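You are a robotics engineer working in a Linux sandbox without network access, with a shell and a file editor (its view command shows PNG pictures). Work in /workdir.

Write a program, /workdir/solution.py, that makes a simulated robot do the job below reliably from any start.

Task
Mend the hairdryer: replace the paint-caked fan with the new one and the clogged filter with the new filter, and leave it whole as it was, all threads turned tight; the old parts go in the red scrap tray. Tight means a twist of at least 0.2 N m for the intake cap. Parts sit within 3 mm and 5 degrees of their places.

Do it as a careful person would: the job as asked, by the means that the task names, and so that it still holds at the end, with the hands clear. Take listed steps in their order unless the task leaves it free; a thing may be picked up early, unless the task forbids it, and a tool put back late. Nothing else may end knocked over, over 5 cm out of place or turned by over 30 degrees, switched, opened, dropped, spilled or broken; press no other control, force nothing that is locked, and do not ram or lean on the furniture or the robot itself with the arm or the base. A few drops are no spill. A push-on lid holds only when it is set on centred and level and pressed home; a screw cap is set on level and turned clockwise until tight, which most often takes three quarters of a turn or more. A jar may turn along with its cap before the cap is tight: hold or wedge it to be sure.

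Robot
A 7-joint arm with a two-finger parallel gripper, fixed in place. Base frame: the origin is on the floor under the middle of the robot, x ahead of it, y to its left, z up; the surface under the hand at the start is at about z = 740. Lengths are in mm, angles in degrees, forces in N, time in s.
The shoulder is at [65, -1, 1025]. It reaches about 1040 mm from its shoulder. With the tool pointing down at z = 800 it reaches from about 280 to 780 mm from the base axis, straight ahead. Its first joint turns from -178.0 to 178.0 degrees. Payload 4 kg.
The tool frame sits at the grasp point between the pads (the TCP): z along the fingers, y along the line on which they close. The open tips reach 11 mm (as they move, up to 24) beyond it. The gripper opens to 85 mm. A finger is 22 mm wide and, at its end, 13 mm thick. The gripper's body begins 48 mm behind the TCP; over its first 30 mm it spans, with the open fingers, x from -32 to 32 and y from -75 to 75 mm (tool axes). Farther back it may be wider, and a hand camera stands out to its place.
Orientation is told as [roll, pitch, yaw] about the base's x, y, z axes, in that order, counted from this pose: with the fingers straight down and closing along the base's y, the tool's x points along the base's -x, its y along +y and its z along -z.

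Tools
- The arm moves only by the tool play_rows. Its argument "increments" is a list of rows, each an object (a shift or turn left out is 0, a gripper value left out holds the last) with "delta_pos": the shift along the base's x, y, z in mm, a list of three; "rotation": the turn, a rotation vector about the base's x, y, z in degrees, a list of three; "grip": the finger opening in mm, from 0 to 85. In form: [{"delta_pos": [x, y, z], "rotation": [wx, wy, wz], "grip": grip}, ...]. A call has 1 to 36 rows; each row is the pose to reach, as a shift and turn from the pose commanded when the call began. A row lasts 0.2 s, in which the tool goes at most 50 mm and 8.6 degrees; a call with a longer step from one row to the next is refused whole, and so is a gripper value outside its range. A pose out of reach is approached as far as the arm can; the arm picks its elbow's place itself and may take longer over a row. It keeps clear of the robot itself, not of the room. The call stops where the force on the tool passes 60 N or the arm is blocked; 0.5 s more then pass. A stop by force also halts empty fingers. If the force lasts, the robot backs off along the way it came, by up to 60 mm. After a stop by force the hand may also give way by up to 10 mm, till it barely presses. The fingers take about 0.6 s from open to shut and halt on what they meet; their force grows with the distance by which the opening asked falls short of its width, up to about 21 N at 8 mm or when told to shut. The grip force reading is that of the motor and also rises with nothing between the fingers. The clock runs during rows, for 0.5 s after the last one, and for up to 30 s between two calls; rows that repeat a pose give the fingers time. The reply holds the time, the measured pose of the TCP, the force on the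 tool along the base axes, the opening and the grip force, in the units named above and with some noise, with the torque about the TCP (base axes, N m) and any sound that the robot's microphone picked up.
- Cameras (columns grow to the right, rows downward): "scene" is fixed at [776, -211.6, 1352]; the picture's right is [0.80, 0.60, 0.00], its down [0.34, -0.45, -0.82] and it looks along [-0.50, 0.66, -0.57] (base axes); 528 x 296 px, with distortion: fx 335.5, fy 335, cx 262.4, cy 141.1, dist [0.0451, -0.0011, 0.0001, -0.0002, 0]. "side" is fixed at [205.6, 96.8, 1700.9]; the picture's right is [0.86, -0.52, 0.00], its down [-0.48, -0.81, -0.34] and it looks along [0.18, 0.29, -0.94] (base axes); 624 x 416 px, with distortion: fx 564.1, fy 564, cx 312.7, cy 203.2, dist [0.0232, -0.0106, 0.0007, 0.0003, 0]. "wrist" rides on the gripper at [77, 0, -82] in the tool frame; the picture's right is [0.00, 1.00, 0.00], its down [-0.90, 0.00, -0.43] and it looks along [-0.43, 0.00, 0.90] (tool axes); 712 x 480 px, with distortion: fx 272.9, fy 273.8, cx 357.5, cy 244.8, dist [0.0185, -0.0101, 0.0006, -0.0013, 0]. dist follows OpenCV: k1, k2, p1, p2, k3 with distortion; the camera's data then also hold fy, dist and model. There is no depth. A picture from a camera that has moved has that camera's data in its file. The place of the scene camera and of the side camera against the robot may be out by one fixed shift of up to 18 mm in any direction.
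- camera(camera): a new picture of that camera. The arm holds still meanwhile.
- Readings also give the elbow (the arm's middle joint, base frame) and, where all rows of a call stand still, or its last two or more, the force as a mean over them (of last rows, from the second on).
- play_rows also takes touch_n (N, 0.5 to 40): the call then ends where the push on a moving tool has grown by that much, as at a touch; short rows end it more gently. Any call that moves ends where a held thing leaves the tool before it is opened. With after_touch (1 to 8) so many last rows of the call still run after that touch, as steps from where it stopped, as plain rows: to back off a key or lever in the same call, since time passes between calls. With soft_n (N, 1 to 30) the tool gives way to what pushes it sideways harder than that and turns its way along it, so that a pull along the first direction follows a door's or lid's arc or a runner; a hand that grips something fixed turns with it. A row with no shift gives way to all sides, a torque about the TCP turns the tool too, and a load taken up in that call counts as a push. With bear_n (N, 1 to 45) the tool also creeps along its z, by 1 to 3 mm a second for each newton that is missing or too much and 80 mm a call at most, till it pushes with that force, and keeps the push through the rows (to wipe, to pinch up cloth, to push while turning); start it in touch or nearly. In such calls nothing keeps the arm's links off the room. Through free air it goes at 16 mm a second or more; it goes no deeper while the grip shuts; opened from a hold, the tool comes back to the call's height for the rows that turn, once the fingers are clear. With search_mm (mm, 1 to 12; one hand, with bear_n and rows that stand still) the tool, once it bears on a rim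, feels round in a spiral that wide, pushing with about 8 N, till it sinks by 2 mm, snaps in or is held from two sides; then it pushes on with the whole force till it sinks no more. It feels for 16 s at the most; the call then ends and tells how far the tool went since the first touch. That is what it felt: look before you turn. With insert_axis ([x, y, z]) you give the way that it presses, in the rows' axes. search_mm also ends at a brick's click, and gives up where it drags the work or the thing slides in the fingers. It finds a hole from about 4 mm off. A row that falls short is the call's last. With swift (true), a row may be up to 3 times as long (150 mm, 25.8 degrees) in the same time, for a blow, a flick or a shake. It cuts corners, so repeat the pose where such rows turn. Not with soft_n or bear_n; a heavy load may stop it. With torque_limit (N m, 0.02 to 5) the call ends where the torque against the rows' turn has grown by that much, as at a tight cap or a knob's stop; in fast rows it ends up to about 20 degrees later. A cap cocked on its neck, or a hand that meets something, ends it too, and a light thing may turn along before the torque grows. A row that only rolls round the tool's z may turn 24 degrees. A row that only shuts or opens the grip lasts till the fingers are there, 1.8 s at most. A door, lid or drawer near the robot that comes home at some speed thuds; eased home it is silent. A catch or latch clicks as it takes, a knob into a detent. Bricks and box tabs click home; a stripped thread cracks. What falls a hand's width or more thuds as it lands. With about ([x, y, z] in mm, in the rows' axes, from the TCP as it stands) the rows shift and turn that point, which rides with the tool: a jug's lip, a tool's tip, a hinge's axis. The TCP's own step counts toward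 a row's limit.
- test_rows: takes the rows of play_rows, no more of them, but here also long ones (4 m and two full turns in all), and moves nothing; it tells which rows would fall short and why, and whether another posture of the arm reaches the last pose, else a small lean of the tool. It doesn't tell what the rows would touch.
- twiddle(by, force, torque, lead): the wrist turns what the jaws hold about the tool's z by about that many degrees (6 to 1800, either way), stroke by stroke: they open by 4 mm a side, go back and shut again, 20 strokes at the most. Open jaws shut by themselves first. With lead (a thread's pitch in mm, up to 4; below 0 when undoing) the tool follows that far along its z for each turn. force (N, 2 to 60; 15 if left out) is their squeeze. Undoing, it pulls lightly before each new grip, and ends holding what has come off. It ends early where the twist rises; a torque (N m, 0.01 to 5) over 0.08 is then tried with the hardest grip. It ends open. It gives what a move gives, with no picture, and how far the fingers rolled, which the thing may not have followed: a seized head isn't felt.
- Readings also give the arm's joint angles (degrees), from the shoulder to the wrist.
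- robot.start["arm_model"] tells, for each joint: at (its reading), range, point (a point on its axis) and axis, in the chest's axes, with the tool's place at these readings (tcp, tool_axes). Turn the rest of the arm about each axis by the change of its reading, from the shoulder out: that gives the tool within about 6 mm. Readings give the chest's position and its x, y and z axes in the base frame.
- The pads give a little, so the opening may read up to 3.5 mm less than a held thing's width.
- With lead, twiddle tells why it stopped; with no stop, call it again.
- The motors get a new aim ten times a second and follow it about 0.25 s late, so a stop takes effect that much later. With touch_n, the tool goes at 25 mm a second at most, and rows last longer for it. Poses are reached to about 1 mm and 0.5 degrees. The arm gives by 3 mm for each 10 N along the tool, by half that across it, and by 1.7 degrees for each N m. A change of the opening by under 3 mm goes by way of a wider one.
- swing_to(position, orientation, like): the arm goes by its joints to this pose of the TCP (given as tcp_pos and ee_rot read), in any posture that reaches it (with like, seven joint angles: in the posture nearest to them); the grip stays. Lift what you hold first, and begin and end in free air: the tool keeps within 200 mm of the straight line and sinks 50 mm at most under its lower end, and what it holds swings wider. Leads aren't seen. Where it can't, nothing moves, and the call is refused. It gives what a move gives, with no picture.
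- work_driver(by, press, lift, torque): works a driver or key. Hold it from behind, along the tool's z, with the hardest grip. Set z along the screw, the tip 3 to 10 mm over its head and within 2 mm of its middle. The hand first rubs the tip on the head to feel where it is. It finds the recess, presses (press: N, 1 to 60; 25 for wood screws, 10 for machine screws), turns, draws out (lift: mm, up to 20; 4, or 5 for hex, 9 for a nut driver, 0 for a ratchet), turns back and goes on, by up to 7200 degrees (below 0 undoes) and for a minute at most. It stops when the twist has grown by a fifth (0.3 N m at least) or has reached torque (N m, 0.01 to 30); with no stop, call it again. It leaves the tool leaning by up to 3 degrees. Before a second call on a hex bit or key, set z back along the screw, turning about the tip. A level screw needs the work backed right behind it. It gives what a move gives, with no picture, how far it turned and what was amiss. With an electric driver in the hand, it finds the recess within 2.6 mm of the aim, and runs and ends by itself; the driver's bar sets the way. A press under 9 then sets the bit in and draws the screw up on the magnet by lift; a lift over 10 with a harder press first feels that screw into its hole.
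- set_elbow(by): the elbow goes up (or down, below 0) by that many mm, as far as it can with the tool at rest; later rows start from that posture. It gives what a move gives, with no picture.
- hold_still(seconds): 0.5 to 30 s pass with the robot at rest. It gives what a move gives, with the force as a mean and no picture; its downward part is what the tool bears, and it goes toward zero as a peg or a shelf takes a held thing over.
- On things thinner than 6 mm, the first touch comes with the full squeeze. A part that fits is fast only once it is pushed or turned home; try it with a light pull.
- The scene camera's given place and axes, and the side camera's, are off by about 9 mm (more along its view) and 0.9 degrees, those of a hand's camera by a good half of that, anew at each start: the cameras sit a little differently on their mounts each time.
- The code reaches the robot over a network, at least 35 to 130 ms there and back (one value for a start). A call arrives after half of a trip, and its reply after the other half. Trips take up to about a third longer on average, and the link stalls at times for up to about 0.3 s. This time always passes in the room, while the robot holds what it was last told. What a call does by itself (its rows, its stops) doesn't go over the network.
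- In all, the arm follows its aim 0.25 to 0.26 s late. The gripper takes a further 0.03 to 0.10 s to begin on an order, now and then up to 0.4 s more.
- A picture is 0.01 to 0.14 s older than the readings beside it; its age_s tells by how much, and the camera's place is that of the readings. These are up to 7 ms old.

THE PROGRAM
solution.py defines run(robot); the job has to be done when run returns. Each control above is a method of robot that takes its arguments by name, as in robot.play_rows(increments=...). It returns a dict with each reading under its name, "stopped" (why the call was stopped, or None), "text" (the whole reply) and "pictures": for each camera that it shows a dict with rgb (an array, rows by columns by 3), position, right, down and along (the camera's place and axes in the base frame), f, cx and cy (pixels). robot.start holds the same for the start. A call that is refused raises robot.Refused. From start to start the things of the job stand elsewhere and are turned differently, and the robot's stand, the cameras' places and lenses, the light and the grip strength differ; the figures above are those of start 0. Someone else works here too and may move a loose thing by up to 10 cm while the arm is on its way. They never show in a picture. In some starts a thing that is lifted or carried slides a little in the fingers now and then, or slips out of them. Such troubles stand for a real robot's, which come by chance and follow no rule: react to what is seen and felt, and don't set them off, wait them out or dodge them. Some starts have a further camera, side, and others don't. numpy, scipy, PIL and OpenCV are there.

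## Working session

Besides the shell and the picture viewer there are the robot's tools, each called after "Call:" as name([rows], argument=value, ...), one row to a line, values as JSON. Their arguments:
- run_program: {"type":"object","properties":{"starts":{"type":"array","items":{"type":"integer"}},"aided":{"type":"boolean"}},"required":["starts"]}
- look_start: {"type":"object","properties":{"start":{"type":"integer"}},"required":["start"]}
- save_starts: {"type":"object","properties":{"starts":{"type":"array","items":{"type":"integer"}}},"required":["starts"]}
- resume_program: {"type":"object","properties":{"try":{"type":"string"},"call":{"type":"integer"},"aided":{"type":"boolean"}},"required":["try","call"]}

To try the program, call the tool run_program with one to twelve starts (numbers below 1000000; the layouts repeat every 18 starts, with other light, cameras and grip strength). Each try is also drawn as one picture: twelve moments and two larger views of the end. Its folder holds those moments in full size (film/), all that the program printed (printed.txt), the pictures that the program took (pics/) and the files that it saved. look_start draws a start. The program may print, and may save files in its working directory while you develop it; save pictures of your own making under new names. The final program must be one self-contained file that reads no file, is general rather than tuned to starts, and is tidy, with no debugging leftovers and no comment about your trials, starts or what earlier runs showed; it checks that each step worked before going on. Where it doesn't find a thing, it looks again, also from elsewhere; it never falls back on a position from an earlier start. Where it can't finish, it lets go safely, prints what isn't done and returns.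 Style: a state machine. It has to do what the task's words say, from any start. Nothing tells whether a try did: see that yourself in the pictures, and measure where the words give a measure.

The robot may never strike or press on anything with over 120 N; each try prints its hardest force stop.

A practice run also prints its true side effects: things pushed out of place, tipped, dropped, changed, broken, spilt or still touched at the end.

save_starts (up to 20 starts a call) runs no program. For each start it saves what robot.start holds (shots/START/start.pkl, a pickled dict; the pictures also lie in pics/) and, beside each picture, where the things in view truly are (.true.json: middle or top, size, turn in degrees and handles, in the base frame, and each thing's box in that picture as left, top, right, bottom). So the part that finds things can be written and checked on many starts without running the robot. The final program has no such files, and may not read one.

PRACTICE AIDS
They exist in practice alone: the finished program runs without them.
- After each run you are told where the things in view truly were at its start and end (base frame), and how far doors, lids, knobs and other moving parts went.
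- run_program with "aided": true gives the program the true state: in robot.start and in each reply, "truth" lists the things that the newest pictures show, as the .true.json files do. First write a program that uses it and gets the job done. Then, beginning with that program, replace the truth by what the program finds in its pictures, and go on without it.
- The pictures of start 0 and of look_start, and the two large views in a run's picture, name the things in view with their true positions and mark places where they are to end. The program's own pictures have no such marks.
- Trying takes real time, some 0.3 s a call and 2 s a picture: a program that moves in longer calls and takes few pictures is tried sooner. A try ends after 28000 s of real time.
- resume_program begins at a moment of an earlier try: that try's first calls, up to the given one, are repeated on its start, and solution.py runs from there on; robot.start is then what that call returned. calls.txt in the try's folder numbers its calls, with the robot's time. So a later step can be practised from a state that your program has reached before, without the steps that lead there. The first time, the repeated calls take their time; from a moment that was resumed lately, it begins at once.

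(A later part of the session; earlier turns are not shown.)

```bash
        pos = self.holder + (right + 10 * troubles * (-1) ** troubles) * level(bearing - 90) + away * level(bearing)
        pos[2] = TABLE + height
        up = turn(level(bearing) * lean) @ UP
        self.travel(Frame(pos, Frame.standing(pos, up, self.arm.bearing(pos) - 180 + wrist).axes @ TOOL_DOWN), 85)
        return self.camera.look()

    def look_closely(self, place):
        """Pictures of a place from up to three sides."""
        views = []
        for side in (0, 120, 240):
            option = self.choose(close_looks(self.arm, place, self.arm.bearing(place) + 60 + side))
            if option is not None:
                self.travel(option.tool, option.opening)
                self.arm.move(option.tool)
                views.append(self.camera.look())
        return views

    def wide_views(self):
        """Sets of pictures of the room: those at the start, then new ones with the arm swung to either side."""
        if not self.troubles[None]:
            yield [View(picture) for picture in self.robot.start["pictures"].values()]
        first = self.arm.bearing(self.arm.aim.pos)
        for swing in (0, 45, 90, 45, 0, -45, -90, -135):
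            bearing = np.clip(first + swing, -150, 150)
            pos = np.array([*(self.arm.shoulder + 450 * level(bearing))[:2], TABLE + 370])
            self.travel(Frame(pos, turn(UP * (bearing - 60)) @ TOOL_DOWN))
            yield [self.camera.look(), View(self.robot.camera(camera="scene")["pictures"]["scene"])]

    # -- the part at hand

    def plan_grasp(self):
        if fallen(self.part.pose):
            option = self.choose(righting_grasps(self.part))
        else:
            option = self.choose(grasps(self.part, (0,) if self.bench.seated(self.part) else (0, 8, -8, 15, -15, 22, -22, 30, -30)))
        if option is None:
            raise Trouble(f"the hand finds no way to the {self.part.name}")
        return option

    def plan_seating(self):
        """The part's turn on its seat that suits the hand best, or None if it isn't held well enough to be fitted."""
        part, seat = self.part, self.bench.seat(self.part)
        slid = self.held.along(part.kind.hold).pos - UP * part.kind.depth
        if abs(slant(self.held)) > 33 or norm(slid) > 13:
            return None
        option = self.choose(Option(seat.spun(spin) @ self.held.inverse(), self.width + RELEASE, 0)
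                             for spin in range(0, 360, part.kind.spin_step))
        return option and heading((seat.inverse() @ option.tool @ self.held).axes[:, 0])

    def plan_placing(self):
        spots_for = self.bench.tray_spots if self.place is Place.TRAY else self.bench.free_spots
        option = self.choose(placings(self.part, self.held, self.width + RELEASE, spots_for(self.part)))
        if option is None:
            raise Trouble(f"there is no room to set the {self.part.name} down")
        return option

    def look_with_part(self):
        """Measures the part in the fingers, where it may have slid and turned.
        Returns the view of what lies past it, and whether the measure is good."""
        part, view = self.part, self.camera.look()
        if self.arm.opening < 4:
            raise Trouble(f"the {part.name} has left the fingers")
        far = [Frame(self.held.pos + [x, 0, z], turn(Y * swing) @ self.held.axes)
               for x, z, swing in box((-12, 0, 12), (0, 12, 24), range(-60, 61, 20))]
        for guesses, leeway, tries in (([self.held], [2, 1, 3, 0.7, 1], 6), ([self.held], [5, 1.5, 9, 3, 12], 20),
                                       (far, [6, 1.5, 6, 3, 10], 2)):
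            fit = fit_shape(part.shape, [view], [view.tool @ guess for guess in guesses],
                            [*leeway, min(part.kind.spin_leeway, 4)], tries, axes=view.tool.axes)
            if fit.score >= SURE_IN_HAND:
                self.held = view.tool.inverse() @ fit.frame
                break
        past = view.behind((view.tool @ self.held).points(solid * 1.1) for solid in part.solids)
        return past, fit.score >= SURE_IN_HAND

    def held_height(self):
        return self.bench.height_over_seat(self.part, self.arm.tool @ self.held)

    def open_fingers(self):
        if self.held is not None:
            self.part.pose, self.held = self.arm.tool @ self.held, None
        self.arm.grip(min(max(self.width + RELEASE, self.arm.opening), 85))

    def let_go(self):
        self.open_fingers()
        way = self.bench.dryer.z if self.bench.on_dryer(self.part) else UP
        self.arm.move(self.arm.aim.shifted(way * 45), step=12)

    # -- states

    def find_bench(self):
        for views in self.wide_views():
            self.holder = find_holder(views)
            if self.holder is not None:
                return State.SURVEY
        raise Trouble("the dryer in its holder was not found")

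    def survey(self):
        views = [self.look_from(*pose) for pose in SURVEY_POSES]
        self.bench = Bench(views, self.camera.calibrate(views), self.holder)
        return State.NEXT_STEP

    def next_step(self):
        """Finds the first part that isn't where it is to end, or one that has to come off the dryer before."""
        bench = self.bench
        order = [part for part in (bench.old_filter, bench.old_fan, bench.new_fan, bench.new_filter, bench.cap)
                 if part not in self.given_up]
        self.part = next((part for part in order if part.pose is None), None)
        if self.part is not None:
            return State.SEARCH
        self.part = next((part for part in order if not bench.done(part)), None)
        if self.part is None:
            return State.FINAL_CHECK
        self.place = Place.TRAY if self.part.scrap else Place.DRYER
        outermost = bench.outermost()
        if (bench.on_dryer(self.part) or not self.part.scrap) and outermost in bench.parts[:bench.parts.index(self.part)]:
            self.part, self.place = outermost, Place.TRAY if outermost.scrap else Place.BOARD
        return State.LOCATE

    def search(self):
        """Looks over the bench from several places for a lost part, and closely at what might be it."""
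        part, bench, examined = self.part, self.bench, []
        for pose in sorted(SEARCH_POSES, key=lambda pose: abs(pose[0] - self.side_of_hand())):
            view = self.look_from(*pose)
            fits = [bench.best_stance(part, [view], place, tries=2) for place in bench.likely_places(part, [view])]
            places = [fit.frame.pos for fit in sorted(fits, key=lambda fit: -fit.score) if fit.score > SURE][:2]
            if bench.find_on_dryer(part, [view]):
                return State.NEXT_STEP
            for place in places:
                if all(norm(place - other) > 20 for other in examined):
                    examined.append(place)
                    views = [view] + self.look_closely(place)
                    if bench.believe(part, bench.best_stance(part, views, np.array([*place[:2], bench.floor]), tries=5)):
                        return State.NEXT_STEP
        raise Trouble(f"the {part.name} was not found")

    def side_of_hand(self):
        return np.dot(self.arm.aim.pos - self.holder, level(self.arm.bearing(self.holder) - 90))

    def locate(self):
        """Goes over the part and sees whether it is there."""
        part, bench = self.part, self.bench
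        expected, option = part.pose, self.plan_grasp()
        self.travel(option.tool, option.opening)
        view = self.view_from_above = self.camera.look()
        if bench.on_dryer(part):
            bench.follow_dryer(view)
            found = bench.find_on_dryer(part, [view])
        else:
            found = bench.follow(part, [view]) or bench.find_standing(part, [view])
        if not found:
            part.pose = None
            return State.SEARCH
        if bench.seated(part) and part.kind is FAN:
            bench.shaft_spin = wrap(heading((bench.dryer.inverse() @ part.pose).axes[:, 0]), part.kind.spin_step)
        if bench.seated(part) and self.place is Place.DRYER and part is not bench.cap:
            part.fitted = True
            return State.NEXT_STEP
        return State.GRASP if norm(part.pose.pos - expected.pos) < 12 else State.LOCATE

    def grasp(self):
        """Lowers the fingers round the part and closes them. A loose part is watched on the way, as it may be moved."""
        part, bench, arm = self.part, self.bench, self.arm
        loose = not bench.on_dryer(part)
        if bench.seated(part):
            part.pose = Frame(bench.seat(part).pos, tip_over(part.pose.z, bench.dryer.z) @ part.pose.axes)
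        if loose:
            option = self.plan_grasp()
            self.travel(option.tool, option.opening)
            arm.move(option.tool.shifted(UP * 48))
            before, view = part.pose, self.camera.look()
            if not bench.follow(part, [view]) or norm(part.pose.pos - before.pos) > 8:
                bench.find_standing(part, [view])
                return State.LOCATE
            bench.follow(part, [self.view_from_above, view])
        option, way = self.plan_grasp(), UP if loose else bench.dryer.z
        if norm(turn_vector(option.tool.axes @ arm.aim.axes.T)) > 30:
            self.travel(option.tool)
        arm.move(option.tool.shifted(way * 38), grip=option.opening)
        if arm.feel(-way * 38, push=5, step=5) and norm(arm.tool.pos - option.tool.pos) > 5:
            raise Trouble(f"the fingers met something on the way to the {part.name}")
        arm.line_up(option.tool, 0.8)
        if loose:
            before = part.pose
            if not bench.follow(part, [self.camera.look()], (3, 3, 1.5, 1.5, 1.5)) or norm(part.pose.pos - before.pos) > 3:
                return State.LOCATE
        self.width, part.fitted = option.width, False
        if abs(arm.grip(0) - self.width) > 4.5:
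            raise Trouble(f"the fingers did not close on the {part.name}")
        held = arm.tool.inverse() @ part.pose
        self.held = Frame(held.pos * [1, 0, 1], held.axes)
        self.seating_tries = list(SEATING_TRIES)
        if not loose:
            bench.dryer_views = []
        return State.UNSCREW if part is bench.cap and not loose else State.LIFT

    def unscrew(self):
        held, self.held = self.held, None
        for _ in range(3):
            stopped = self.arm.twiddle(by=-1000, lead=-THREAD_PITCH, force=20)
            if "come off" in stopped and abs(self.arm.opening - self.width) < 4.5:
                self.held = held
                return State.LIFT
        raise Trouble("the cap did not come off its thread")

    def lift(self):
        part, arm = self.part, self.arm
        if self.bench.on_dryer(part):
            if arm.feel(self.bench.dryer.z * max(part.kind.entry + 5 - self.held_height(), 5), push=4, step=4):
                self.open_fingers()
                raise Trouble(f"the {part.name} does not lift off freely")
        else:
            arm.move(arm.aim.shifted(UP * 30), step=10)
        part.pose = None
        return State.CARRY if self.place is Place.DRYER else State.SET_DOWN

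    def carry(self):
        """Brings the held part over the dryer. If it lies badly in the fingers, it is set down for a new grip."""
        spin = self.plan_seating()
        if spin is None:
            return State.SET_DOWN
        self.travel(self.bench.seat(self.part).spun(spin) @ self.held.inverse())
        return State.FIT_IN

    def fit_in(self):
        """Lowers the held part onto the dryer. Where it catches, it is lifted and tried a little to the side."""
        part, kind, bench, arm = self.part, self.part.kind, self.bench, self.arm
        x, y, twist = self.seating_tries.pop(0)
        for _ in range(2):
            view, measured = self.look_with_part()
            spin = self.plan_seating()
            if not measured or spin is None:
                raise Trouble(f"the {part.name} has shifted too far in the fingers")
            if not bench.follow_dryer(view):
                raise Trouble("the dryer is not seen in its holder")
            seat = bench.seat(part).nudged([x, y, 0, 0, 0, spin + twist * (kind is FAN)])
            goal = seat @ self.held.inverse()
            hover = goal.shifted(seat.z * (kind.entry + 4))
            if norm(hover.pos - arm.tool.pos) > 3 or norm(turn_vector(hover.axes @ arm.tool.axes.T)) > 2:
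                arm.move(hover, step=5, touch_n=6)
            arm.line_up(hover)
        stretches = [3, 4] + [10] * int(kind.entry / 10)
        arm.creep(goal, -seat.z, stretches + [kind.entry + 9 - sum(stretches)])
        bench.dryer_views = []
        self.look_with_part()
        height = self.held_height()
        if height < kind.slack + kind.thread:
            if part is bench.cap:
                return State.TIGHTEN
            self.let_go()
            return State.VERIFY
        arm.move(arm.aim.shifted(seat.z * max(kind.entry + 14 - height, 5)), step=4)
        if not self.seating_tries:
            raise Trouble(f"the {part.name} does not go onto its seat")
        return State.FIT_IN

    def tighten(self):
        """Turns the cap tight, with the tool on the thread's axis."""
        arm, dryer = self.arm, self.bench.dryer
        cap = self.part.pose = arm.tool @ self.held
        self.held = None
        centred = Frame(dryer.along(dryer.local(cap.pos)[2] + CAP.hold).pos, tip_over(arm.tool.z, -dryer.z) @ arm.tool.axes)
        if norm((centred.pos - arm.tool.pos)[:2]) > 1.8 or angle_between(centred.z, arm.tool.z) > 2:
            self.open_fingers()
            arm.move(centred, step=3)
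            arm.line_up(centred)
        for _ in range(3):
            if "torque asked" in arm.twiddle(by=900, lead=THREAD_PITCH, torque=CAP_TORQUE, force=20):
                self.let_go()
                return State.VERIFY
        raise Trouble("the cap did not get tight")

    def set_down(self):
        """Sets the held part down: in the tray if it is to go there, or else on a free spot of the board."""
        part, bench, arm = self.part, self.bench, self.arm
        option = self.plan_placing()
        for _ in range(3):
            self.travel(option.tool)
            view, measured = self.look_with_part()
            if self.place is Place.TRAY and not bench.follow_tray(view):
                raise Trouble("the tray is not in sight")
            for other in bench.parts:
                if other.pose is not None and not bench.on_dryer(other) and norm((other.pose.pos - arm.aim.pos)[:2]) < 200:
                    if not bench.follow(other, [view]):
                        bench.find_standing(other, [view])
            option = self.plan_placing()
            if norm((option.tool.pos - arm.aim.pos)[:2]) < 60:
                break
        self.travel(option.tool)
        arm.move(option.tool.shifted(UP * 45), step=25)
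        surface = part.lowest(option.tool @ self.held)
        if not (arm.feel(-UP * 35, push=3, step=5) or arm.feel(-UP * 25, push=2.5, step=2)):
            raise Trouble(f"the {part.name} met no surface")
        if arm.tool.pos[2] - option.tool.pos[2] > 9:
            if self.look_with_part()[1] and part.lowest(arm.tool @ self.held) > surface + 9:
                raise Trouble(f"something is in the way of the {part.name}")
        self.let_go()
        return State.VERIFY

    def verify(self):
        """Sees where the part is that was let go."""
        part, bench = self.part, self.bench
        view = self.camera.look()
        if bench.on_dryer(part):
            part.pose = bench.seat(part)
            bench.follow_dryer(view)
            if not bench.find_on_dryer(part, [view]) or not bench.seated(part):
                raise Trouble(f"the {part.name} does not sit home")
            part.fitted = True
        elif not bench.follow(part, [view]) or fallen(part.pose):
            part.pose = None
        return State.NEXT_STEP

    def final_check(self):
        """Looks into the tray once more."""
        bench = self.bench
        option = self.choose(close_looks(self.arm, bench.tray.pos, heading(bench.tray.axes[:, 0])))
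        self.travel(option.tool if option else Frame(bench.tray.pos, self.arm.aim.axes), 85)
        view = self.camera.look()
        bench.follow_tray(view)
        scrap = [part for part in bench.parts if part.scrap and part not in self.given_up]
        for part in scrap:
            if not bench.follow(part, [view]):
                part.pose = None
        return State.REPORT if all(map(bench.in_tray, scrap)) else State.NEXT_STEP

    def recover(self):
        """Gets the hand clear and free. What was fitted last may have been knocked, so it is looked at again."""
        arm, bench = self.arm, self.bench
        arm.rest(1.0)
        arm.aim = arm.tool
        if bench is None:
            return State.FIND_BENCH
        if bench.outermost() not in (None, bench.cap):
            bench.outermost().fitted = False
        if self.held is not None:
            self.part.pose = None
            if arm.opening > 4:
                self.rise()
                return State.SET_DOWN
            self.held = None
        self.open_fingers()
        self.rise()
        return State.NEXT_STEP

    def give_up(self):
        """Lets go of the part at a surface. Goes on with the rest if it is only scrap that is out of the way."""
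        part, bench, arm = self.part, self.bench, self.arm
        self.given_up.append(part)
        arm.aim = arm.tool
        if self.held is not None and arm.opening > 4:
            with contextlib.suppress(*self.errors):
                for place, _ in bench.free_spots(part)[:1]:
                    self.travel(Frame(place, tip_over(arm.aim.z, -UP) @ arm.aim.axes))
            with contextlib.suppress(*self.errors):
                arm.feel(-UP * (arm.aim.pos[2] - TABLE), push=3, step=5)
        with contextlib.suppress(*self.errors):
            self.open_fingers()
            self.rise()
        return State.NEXT_STEP if part is not None and part.scrap and not bench.on_dryer(part) else State.REPORT

    def report(self):
        if self.bench is None:
            print("Not done: the dryer and the tray were not made out, and nothing was touched.")
        elif all(map(self.bench.done, self.bench.parts)):
            print("The dryer has its new fan and filter, its cap is tight, and the old parts lie in the tray.")
        else:
            print("Not done: " + "; ".join(f"the {part.name} is not " + ("in the tray" if part.scrap else "fitted")
                                           for part in self.bench.parts if not self.bench.done(part)))
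        return State.DONE


def run(robot):
    Repair(robot).run()
E
python - <<'E'
s=open('/workdir/src/b_arm.py').read()
s=s.replace('''        self.note(self.robot.twiddle(**arguments))
        self.aim = self.tool
        return self.reply
''','''        """Turns what the fingers are round. Returns why it stopped."""
        self.note(self.robot.twiddle(**arguments))
        self.aim = self.tool
        return self.reply["stopped"] or ""
''')
open('/workdir/src/b_arm.py','w').write(s)
E
cat > dev/debug.py <<'E'


# ---- development instrumentation
import time as _t
INJECT=None
def run(robot):
    robot=LogRobot(robot); log=robot.log
    np.set_printoptions(precision=1,suppress=True,linewidth=200)
    R=Repair(robot); g=globals(); fs=g['fit_shape']
    def names(shape):
        b=R.bench
        if shape is TRAY_SHAPE: return 'tray'
        for p in (b.parts if b else []):
            if shape is p.shape: return p.name
        return 'dryer' if shape[-1] is BODY_SHAPE[-1] else '?'
    def show(w,n,f,nv):
        t=robot.truth.get(n)
        log('    fit',w,n,'v%d'%nv,'%.2f'%f.score,f.count,f.frame.pos,'tilt %.1f/%.0f'%(angle_between(f.frame.z,UP),heading(f.frame.z)),'ch',f.change,('TRUE %s %s'%(t['centre'],t['tilt']) if t and 'centre' in t else ''))
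    def fit_logged(shape,views,*a,**k):
        f=fs(shape,views,*a,**k); w=_stack()
        if w!='best_stance' and (f.score>.3 or w!='find_standing'): show(w,names(shape),f,len(views))
        return f
    def _stack():
        import sys; f=sys._getframe(2)
        while f.f_code.co_name.startswith('<'): f=f.f_back
        return f.f_code.co_name
    g['fit_shape']=fit_logged
    bs=Bench.best_stance
    def bs2(b,part,views,*a,**k):
        f=bs(b,part,views,*a,**k)
        if f.score>.3 or len(views)>1: show('stance',part.name,f,len(views))
        return f
    Bench.best_stance=bs2
    for st in State:
        if st is State.DONE: continue
        def wrapit(fn,name):
            def w():
                robot.tag=name+(' '+R.part.name if R.part else ''); log('==',robot.tag,'call',robot.n,'cpu %.0f'%_t.process_time())
                try:
                    if INJECT: INJECT(R,name,log)
                    return fn()
                except Exception as e:
                    log('!! ',repr(e)[:300])
                    if not isinstance(e,Trouble):
                        import traceback; log(traceback.format_exc())
                    raise
            return w
        setattr(R,st.name.lower(),wrapit(getattr(R,st.name.lower()),st.name))
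    hs=Bench.height_over_seat
    def h2(b,part,p):
        h=hs(b,part,p); log('    height',round(h,1),'off',b.seat(part).local(p.pos)[:2]); return h
    Bench.height_over_seat=h2
    try: R.run()
    finally: print('calls',robot.n,'pics',len(robot.index),'t',R.arm.reply['clock'],'cpu %.0f'%_t.process_time())
E
cat > dev/inject.py <<'E'


# ---- development fault injection: lets each part fall once
_dropped=set()
def INJECT(R,state,log):
    if state in('CARRY','SET_DOWN') and R.part not in _dropped and R.part.name in DROP_PARTS and not (state=='SET_DOWN' and R.part is R.bench.cap):
        _dropped.add(R.part); arm=R.arm; b=R.bench
        rng=np.random.default_rng(int(abs(b.dryer.pos[0])*100)+len(_dropped))
        place=b.free_spots(R.part)[0][0]
        height,lean=rng.uniform(*DROP_HEIGHT),rng.uniform(*DROP_LEAN)
        bearing=arm.bearing(place)
        tool=Frame(place+UP*height,turn(level(bearing-90+rng.uniform(-40,40))*lean)@turn(UP*(bearing-180+rng.uniform(-60,60)))@TOOL_DOWN)
        R.travel(tool); arm.move(arm.within_reach(tool)); arm.grip(min(85,R.width+15)); arm.rest(.5); arm.grip(0)
        log('## dropped from',height,lean)
        raise Trouble('injected drop')
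E
cat > mk.sh <<'E'
cd /workdir
case "$1" in
final) cat src/[a-i]_*.py > solution.py;;
drop) cat src/[a-i]_*.py dev/logrobot.py dev/debug.py dev/inject.py > solution.py; echo "$2" >> solution.py;;
*) cat src/[a-i]_*.py dev/logrobot.py dev/debug.py > solution.py;;
esac
python -m pyflakes solution.py 2>/dev/null; python -c "import ast;ast.parse(open('/workdir/solution.py').read())"
E
cat > dev/st.sh <<'E'
for d in /workdir/runs/$1*; do echo "$(basename $d): $(grep '^==\|^!!' $d/log.txt | awk '{printf "%s ",($1=="!!")?"!!":$2}' | sed 's/FIND_BENCH SURVEY NEXT_STEP //; s/LOCATE GRASP UNSCREW LIFT SET_DOWN VERIFY NEXT_STEP/./; s/LOCATE GRASP LIFT SET_DOWN VERIFY NEXT_STEP/./g; s/LOCATE GRASP LIFT CARRY FIT_IN \(TIGHTEN \)*VERIFY NEXT_STEP/+/g; s/LOCATE GRASP LIFT/LGL/g; s/NEXT_STEP/>/g; s/FINAL_CHECK REPORT/end/')"; done
E
cd dev; cat > t17.py <<'E'
from replay import *
L=replies('015_start12'); class_=type('R',(),{'start':L[0][2]}); arm=Arm(class_)
E=[]
for run in ('015_start12','015_start16','014_start5'):
  L=replies(run); class_.start=L[0][2]; arm=Arm(class_)
  for n,k,r in L[1:]:
    if isinstance(r,dict) and 'tcp_pos' in r:
        arm.note(r); E.append((arm.wrist_bend(arm.tool),r['joint angles'][5]))
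E=np.array(E); print(E[:,1].min(),E[:,1].max(),np.percentile(E[:,0]-E[:,1],[0,5,50,95,100]))
E
python t17.py; cd ..; sh mk.sh drop 'DROP_PARTS=("new fan","new filter","intake cap","clogged filter","paint-caked fan"); DROP_HEIGHT=(90,220); DROP_LEAN=(10,45)'
```

```text
31.9 103.3 [-17.55  -2.72  -0.39   0.02   4.8 ]
```

```bash
cd /workdir && ls && wc -l src/*.py dev/*.py && cat mk.sh && cat dev/inject.py
```

```text
dev
mk.sh
pics
runs
shots
solution.py
src
start0
tab.py
   109 src/a_geom.py
   150 src/b_arm.py
    58 src/c_view.py
    67 src/d_calib.py
   141 src/e_fit.py
   151 src/f_things.py
   126 src/g_find.py
   286 src/h_bench.py
   448 src/i_job.py
   119 dev/aided.py
    18 dev/data.py
    54 dev/debug.py
    17 dev/e1.py
    19 dev/e2.py
     9 dev/e3.py
    30 dev/e4.py
    26 dev/e5.py
    17 dev/e6.py
    26 dev/e7.py
    15 dev/inject.py
    56 dev/lib.py
    64 dev/lib2.py
    30 dev/logrobot.py
    13 dev/mont.py
    13 dev/probe.py
    83 dev/replay.py
    45 dev/shapefit.py
    18 dev/t10.py
    19 dev/t11.py
    17 dev/t12.py
     6 dev/t13.py
     9 dev/t14.py
    14 dev/t15.py
    27 dev/t16.py
     9 dev/t17.py
    13 dev/t2.py
    27 dev/t3.py
    14 dev/t4.py
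     8 dev/t5.py
    17 dev/t6.py
     7 dev/t7.py
    16 dev/t8.py
    21 dev/t9.py
    18 dev/t_cal.py
    60 dev/v.py
     4 dev/w.py
  2514 total
cd /workdir
case "$1" in
final) cat src/[a-i]_*.py > solution.py;;
drop) cat src/[a-i]_*.py dev/logrobot.py dev/debug.py dev/inject.py > solution.py; echo "$2" >> solution.py;;
*) cat src/[a-i]_*.py dev/logrobot.py dev/debug.py > solution.py;;
esac
python -m pyflakes solution.py 2>/dev/null; python -c "import ast;ast.parse(open('/workdir/solution.py').read())"


# ---- development fault injection: lets each part fall once
_dropped=set()
def INJECT(R,state,log):
    if state in('CARRY','SET_DOWN') and R.part not in _dropped and R.part.name in DROP_PARTS and not (state=='SET_DOWN' and R.part is R.bench.cap):
        _dropped.add(R.part); arm=R.arm; b=R.bench
        rng=np.random.default_rng(int(abs(b.dryer.pos[0])*100)+len(_dropped))
        place=b.free_spots(R.part)[0][0]
        height,lean=rng.uniform(*DROP_HEIGHT),rng.uniform(*DROP_LEAN)
        bearing=arm.bearing(place)
        tool=Frame(place+UP*height,turn(level(bearing-90+rng.uniform(-40,40))*lean)@turn(UP*(bearing-180+rng.uniform(-60,60)))@TOOL_DOWN)
        R.travel(tool); arm.move(arm.within_reach(tool)); arm.grip(min(85,R.width+15)); arm.rest(.5); arm.grip(0)
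        log('## dropped from',height,lean)
        raise Trouble('injected drop')
```

```bash
cd /workdir && cat src/a_geom.py src/b_arm.py src/c_view.py
```

```text
import collections
import contextlib
import copy
import enum
import itertools
from dataclasses import dataclass

import cv2
import numpy as np
from scipy.optimize import least_squares
from scipy.sparse import coo_matrix
from scipy.sparse.csgraph import connected_components
from scipy.spatial import cKDTree
from scipy.spatial.transform import Rotation

# ---------------------------------------------------------------- geometry

X, Y, UP = np.eye(3)
TOOL_DOWN = np.diag([-1.0, 1.0, -1.0])


class Trouble(Exception):
    """A step did not work; the state machine decides what to do about it."""


def norm(v):
    return float(np.linalg.norm(v))


def unit(v):
    return np.asarray(v, float) / norm(v)


def wrap(angle, period=360.0):
    return (angle + period / 2) % period - period / 2


def turn(vector):
    """Rotation matrix of a rotation vector in degrees."""
    return cv2.Rodrigues(np.radians(np.asarray(vector, float)))[0]


def turn_vector(matrix):
    return Rotation.from_matrix(matrix).as_rotvec(degrees=True)


def angle_between(a, b):
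    return float(np.degrees(np.arctan2(norm(np.cross(a, b)), np.dot(a, b))))


def tip_over(start, end):
    """The shortest rotation that takes one direction to another."""
    axis = np.cross(start, end)
    if norm(axis) < 1e-9:
        return np.eye(3) if np.dot(start, end) > 0 else turn(180 * X)
    return turn(unit(axis) * angle_between(start, end))


def heading(v):
    return float(np.degrees(np.arctan2(v[1], v[0])))


def level(angle):
    return np.array([np.cos(np.radians(angle)), np.sin(np.radians(angle)), 0.0])


@dataclass(frozen=True)
class Frame:
    """A place and three axes (the matrix's columns). A part's z runs from its foot to its top."""
    pos: np.ndarray
    axes: np.ndarray

    @staticmethod
    def standing(pos, up=UP, spin=0.0):
        return Frame(np.asarray(pos, float), tip_over(UP, unit(up)) @ turn(UP * spin))

    @property
    def z(self):
        return self.axes[:, 2]

    def __matmul__(self, other):
        return Frame(self.pos + self.axes @ other.pos, self.axes @ other.axes)

    def inverse(self):
        return Frame(-self.axes.T @ self.pos, self.axes.T)

    def points(self, local):
        return self.pos + np.asarray(local, float) @ self.axes.T

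    def local(self, points):
        return (np.asarray(points, float) - self.pos) @ self.axes

    def shifted(self, by):
        return Frame(self.pos + by, self.axes)

    def along(self, distance):
        return self.shifted(self.z * distance)

    def spun(self, angle):
        return Frame(self.pos, self.axes @ turn(UP * angle))

    def nudged(self, change):
        """Shifted by the first three numbers and turned by the last three, in its own axes."""
        return self @ Frame(np.asarray(change[:3], float), turn(change[3:6]))


ORIGIN = Frame(np.zeros(3), np.eye(3))


# ---------------------------------------------------------------- the arm

class Arm:
    """Moves the tool between frames and keeps track of the pose that was last commanded."""

    WRIST_TURN, WRIST_BEND = 155.0, 112.0

    def __init__(self, robot):
        self.robot = robot
        model = robot.start["arm_model"]
        joints = np.array(model["point"])
        self.shoulder = np.array([*joints[0, :2], joints[1, 2]]) + robot.start["chest position"]
        self.upper_arm, self.forearm = norm(joints[3] - joints[1]), norm(joints[5] - joints[3])
        self.tool_length = norm(model["tcp"] - joints[5])
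        self.bias = np.zeros(3)
        self.note(robot.start)
        self.aim = self.tool

    def note(self, reply):
        self.reply = reply
        axes = Rotation.from_euler("xyz", reply["ee_rot"], degrees=True).as_matrix() @ TOOL_DOWN
        self.tool = Frame(reply["tcp_pos"] + self.bias, axes)
        self.opening = reply["gripper_width"]
        return reply

    def bearing(self, pos):
        return heading(pos - self.shoulder)

    def wrist_turn(self, tool):
        """About what the last joint reads in this pose with the elbow up."""
        flat = tip_over(-tool.z, UP) @ tool.axes @ TOOL_DOWN
        return wrap(heading(flat[:, 0]) - self.bearing(tool.pos) + 180)

    def spare_reach(self, tool):
        return self.upper_arm + self.forearm - norm(tool.along(-self.tool_length).pos - self.shoulder)

    def wrist_bend(self, tool):
        """The angle between the forearm and the tool in this pose with the elbow up."""
        line = tool.along(-self.tool_length).pos - self.shoulder
        cosine = (norm(line) ** 2 + self.forearm ** 2 - self.upper_arm ** 2) / (2 * norm(line) * self.forearm)
        dip = np.degrees(np.arccos(np.clip(cosine, -1, 1)))
        return angle_between(turn(level(heading(line) + 90) * dip) @ line, tool.z)

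    def within_reach(self, tool, pivot=None):
        """The pose, leant outward about the pivot by as much as the arm's length asks."""
        pivot = tool.pos if pivot is None else pivot
        lean = turn(2.0 * np.cross(level(self.bearing(tool.pos)), UP))
        for _ in range(25):
            if self.spare_reach(tool) >= 18:
                break
            tool = Frame(pivot + lean @ (tool.pos - pivot), lean @ tool.axes)
        return tool

    def path(self, goal, step):
        """Poses from the aim to the goal, turning the way round that the last joint allows."""
        start = self.aim
        last_joint = self.reply["joint angles"][6]
        now = last_joint + wrap(self.wrist_turn(start) - last_joint)
        yaw = now + self.bearing(start.pos) - 180
        swing = self.wrist_turn(goal) + self.bearing(goal.pos) - 180 - yaw
        if abs(wrap(swing)) < 12:
            swing = wrap(swing)
        degrees = abs(swing) + 1.15 * angle_between(start.z, goal.z)
        count = int(max(1, np.ceil(norm(goal.pos - start.pos) / step), np.ceil(degrees / 8)))
        return [Frame(start.pos + (goal.pos - start.pos) * t,
                      Frame.standing(UP, -start.z * (1 - t) - goal.z * t, yaw + swing * t).axes @ TOOL_DOWN)
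                for t in np.arange(1, count + 1) / count]

    def play(self, poses, grip=None, **options):
        """One call. Returns why it stopped, or None."""
        rows = [{"delta_pos": (p.pos - self.aim.pos).tolist(),
                 "rotation": turn_vector(p.axes @ self.aim.axes.T).tolist()} for p in poses]
        if grip is not None:
            rows = [dict(row, grip=float(grip)) for row in rows]
        stopped = self.note(self.robot.play_rows(increments=rows, **options))["stopped"]
        if not stopped:
            self.aim = poses[-1]
        elif "touch_n" in options and norm(poses[-1].pos - self.aim.pos) > 1:
            way = unit(poses[-1].pos - self.aim.pos)
            self.aim = self.aim.shifted(way * np.dot(self.tool.pos - self.aim.pos, way))
        else:
            self.aim = self.tool
        return stopped

    def follow(self, poses, grip=None, **options):
        while poses:
            count = 1
            while count < min(len(poses), 36) and norm(turn_vector(poses[count].axes @ self.aim.axes.T)) < 165:
                count += 1
            stopped = self.play(poses[:count], grip, **options)
            if stopped:
                return stopped
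            poses = poses[count:]
        return None

    def move(self, goal, step=35.0, grip=None, **options):
        """A move through free air."""
        stopped = self.follow(self.path(goal, step), grip, **options)
        if stopped:
            raise Trouble(f"a move was stopped: {stopped}")
        if norm(self.tool.pos - goal.pos) > 10 or angle_between(self.tool.z, goal.z) > 6:
            raise Trouble("a move fell short")

    def feel(self, shift, push, step):
        """Shifts the tool until the force on it changes by the push. Tells whether it did."""
        count = int(max(1, np.ceil(norm(shift) / step)))
        stopped = self.follow([self.aim.shifted(shift * (i + 1) / count) for i in range(count)], touch_n=push)
        if stopped and "force on the tool changed" not in stopped:
            raise Trouble(f"a careful move was stopped: {stopped}")
        return bool(stopped)

    def line_up(self, goal, tolerance=0.4):
        """Works off what the joints' friction leaves of a small move through free air."""
        for _ in range(4):
            miss, twist = goal.pos - self.tool.pos, turn_vector(goal.axes @ self.tool.axes.T)
            if (norm(miss) <= tolerance and norm(twist) < 0.5) or norm(miss) > 8:
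                break
            if self.play([Frame(self.aim.pos + 0.8 * miss, turn(0.7 * twist) @ self.aim.axes)]):
                raise Trouble("a small correction was stopped")

    def creep(self, goal, way, lengths, push=3.0):
        """Goes along the way through the goal's place, stretch by stretch, and steers back onto that line
        after each. Tells whether it touched something."""
        for length in lengths:
            miss = goal.pos - self.tool.pos
            aside = miss - way * np.dot(miss, way)
            if self.feel(way * length + 0.7 * aside * (norm(aside) > 0.25), push, 2.0):
                return True
        return False

    def rest(self, seconds):
        self.note(self.robot.hold_still(seconds=seconds))

    def shift_frame(self, bias):
        """From here on, poses count in a frame that is shifted against the readings."""
        self.aim = self.aim.shifted(bias - self.bias)
        self.bias = bias
        self.note(self.reply)

    def grip(self, opening):
        self.play([self.aim], grip=opening)
        return self.opening

    def twiddle(self, **arguments):
        """Turns what the fingers are round. Returns why it stopped."""
        self.note(self.robot.twiddle(**arguments))
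        self.aim = self.tool
        return self.reply["stopped"] or ""


# ---------------------------------------------------------------- pictures

class View:
    """A picture with its camera. The correction is the camera's true frame within the given one."""

    def __init__(self, picture, correction=None):
        self.rgb = np.ascontiguousarray(picture["rgb"][..., :3], np.uint8)
        axes = np.column_stack([picture["right"], picture["down"], picture["along"]])
        self.given = Frame(np.array(picture["position"], float), Rotation.from_matrix(axes).as_matrix())
        self.frame = self.given if correction is None else self.given @ correction
        self.focal = np.array([picture["f"], picture.get("fy", picture["f"])], float)
        self.centre = np.array([picture["cx"], picture["cy"]], float)
        self.lens = np.zeros(5)
        if picture.get("dist") is not None:
            self.lens[:len(picture["dist"][:5])] = picture["dist"][:5]
        self.size = np.array(self.rgb.shape[1::-1])
        self.smooth = cv2.GaussianBlur(self.rgb.astype(np.float32), (0, 0), 0.6)
        self.blind = []

    def project(self, points):
        local = self.frame.local(points)
        slopes = local[..., :2] / np.maximum(local[..., 2:], 1.0)
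        x, y = np.moveaxis(np.clip(slopes, -2, 2), -1, 0)
        k1, k2, p1, p2, k3 = self.lens
        r2 = np.minimum(x * x + y * y, 3.0)
        radial = r2 * (k1 + r2 * (k2 + r2 * k3))
        bend = np.stack([x * radial + 2 * p1 * x * y + p2 * (r2 + 2 * x * x),
                         y * radial + p1 * (r2 + 2 * y * y) + 2 * p2 * x * y], -1)
        return (slopes + bend) * self.focal + self.centre

    def slopes(self, pixels):
        """Pixels as x/z and y/z in the camera's axes."""
        matrix = np.array([[self.focal[0], 0, self.centre[0]], [0, self.focal[1], self.centre[1]], [0, 0, 1]])
        return cv2.undistortPoints(np.reshape(pixels, (-1, 1, 2)).astype(float), matrix, self.lens).reshape(-1, 2)

    def behind(self, solids):
        """The same view, blind where these solids stand in it."""
        view = copy.copy(self)
        ahead = [solid[self.frame.local(solid)[:, 2] > 2] for solid in solids]
        view.blind = self.blind + [Outline(self.project(solid)) for solid in ahead if len(solid) > 3]
        return view

    def shows(self, pixels, margin=2):
        return np.all((pixels >= margin) & (pixels < self.size - 1 - margin), axis=-1)


def sample(image, pixels):
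    """Bilinear lookup of a float picture at an array of pixels."""
    x = np.clip(pixels[..., 0], 0, image.shape[1] - 1.001)
    y = np.clip(pixels[..., 1], 0, image.shape[0] - 1.001)
    column, row = x.astype(int), y.astype(int)
    fx, fy = x - column, y - row
    if image.ndim == 3:
        fx, fy = fx[..., None], fy[..., None]
    return ((image[row, column] * (1 - fx) + image[row, column + 1] * fx) * (1 - fy)
            + (image[row + 1, column] * (1 - fx) + image[row + 1, column + 1] * fx) * fy)
```

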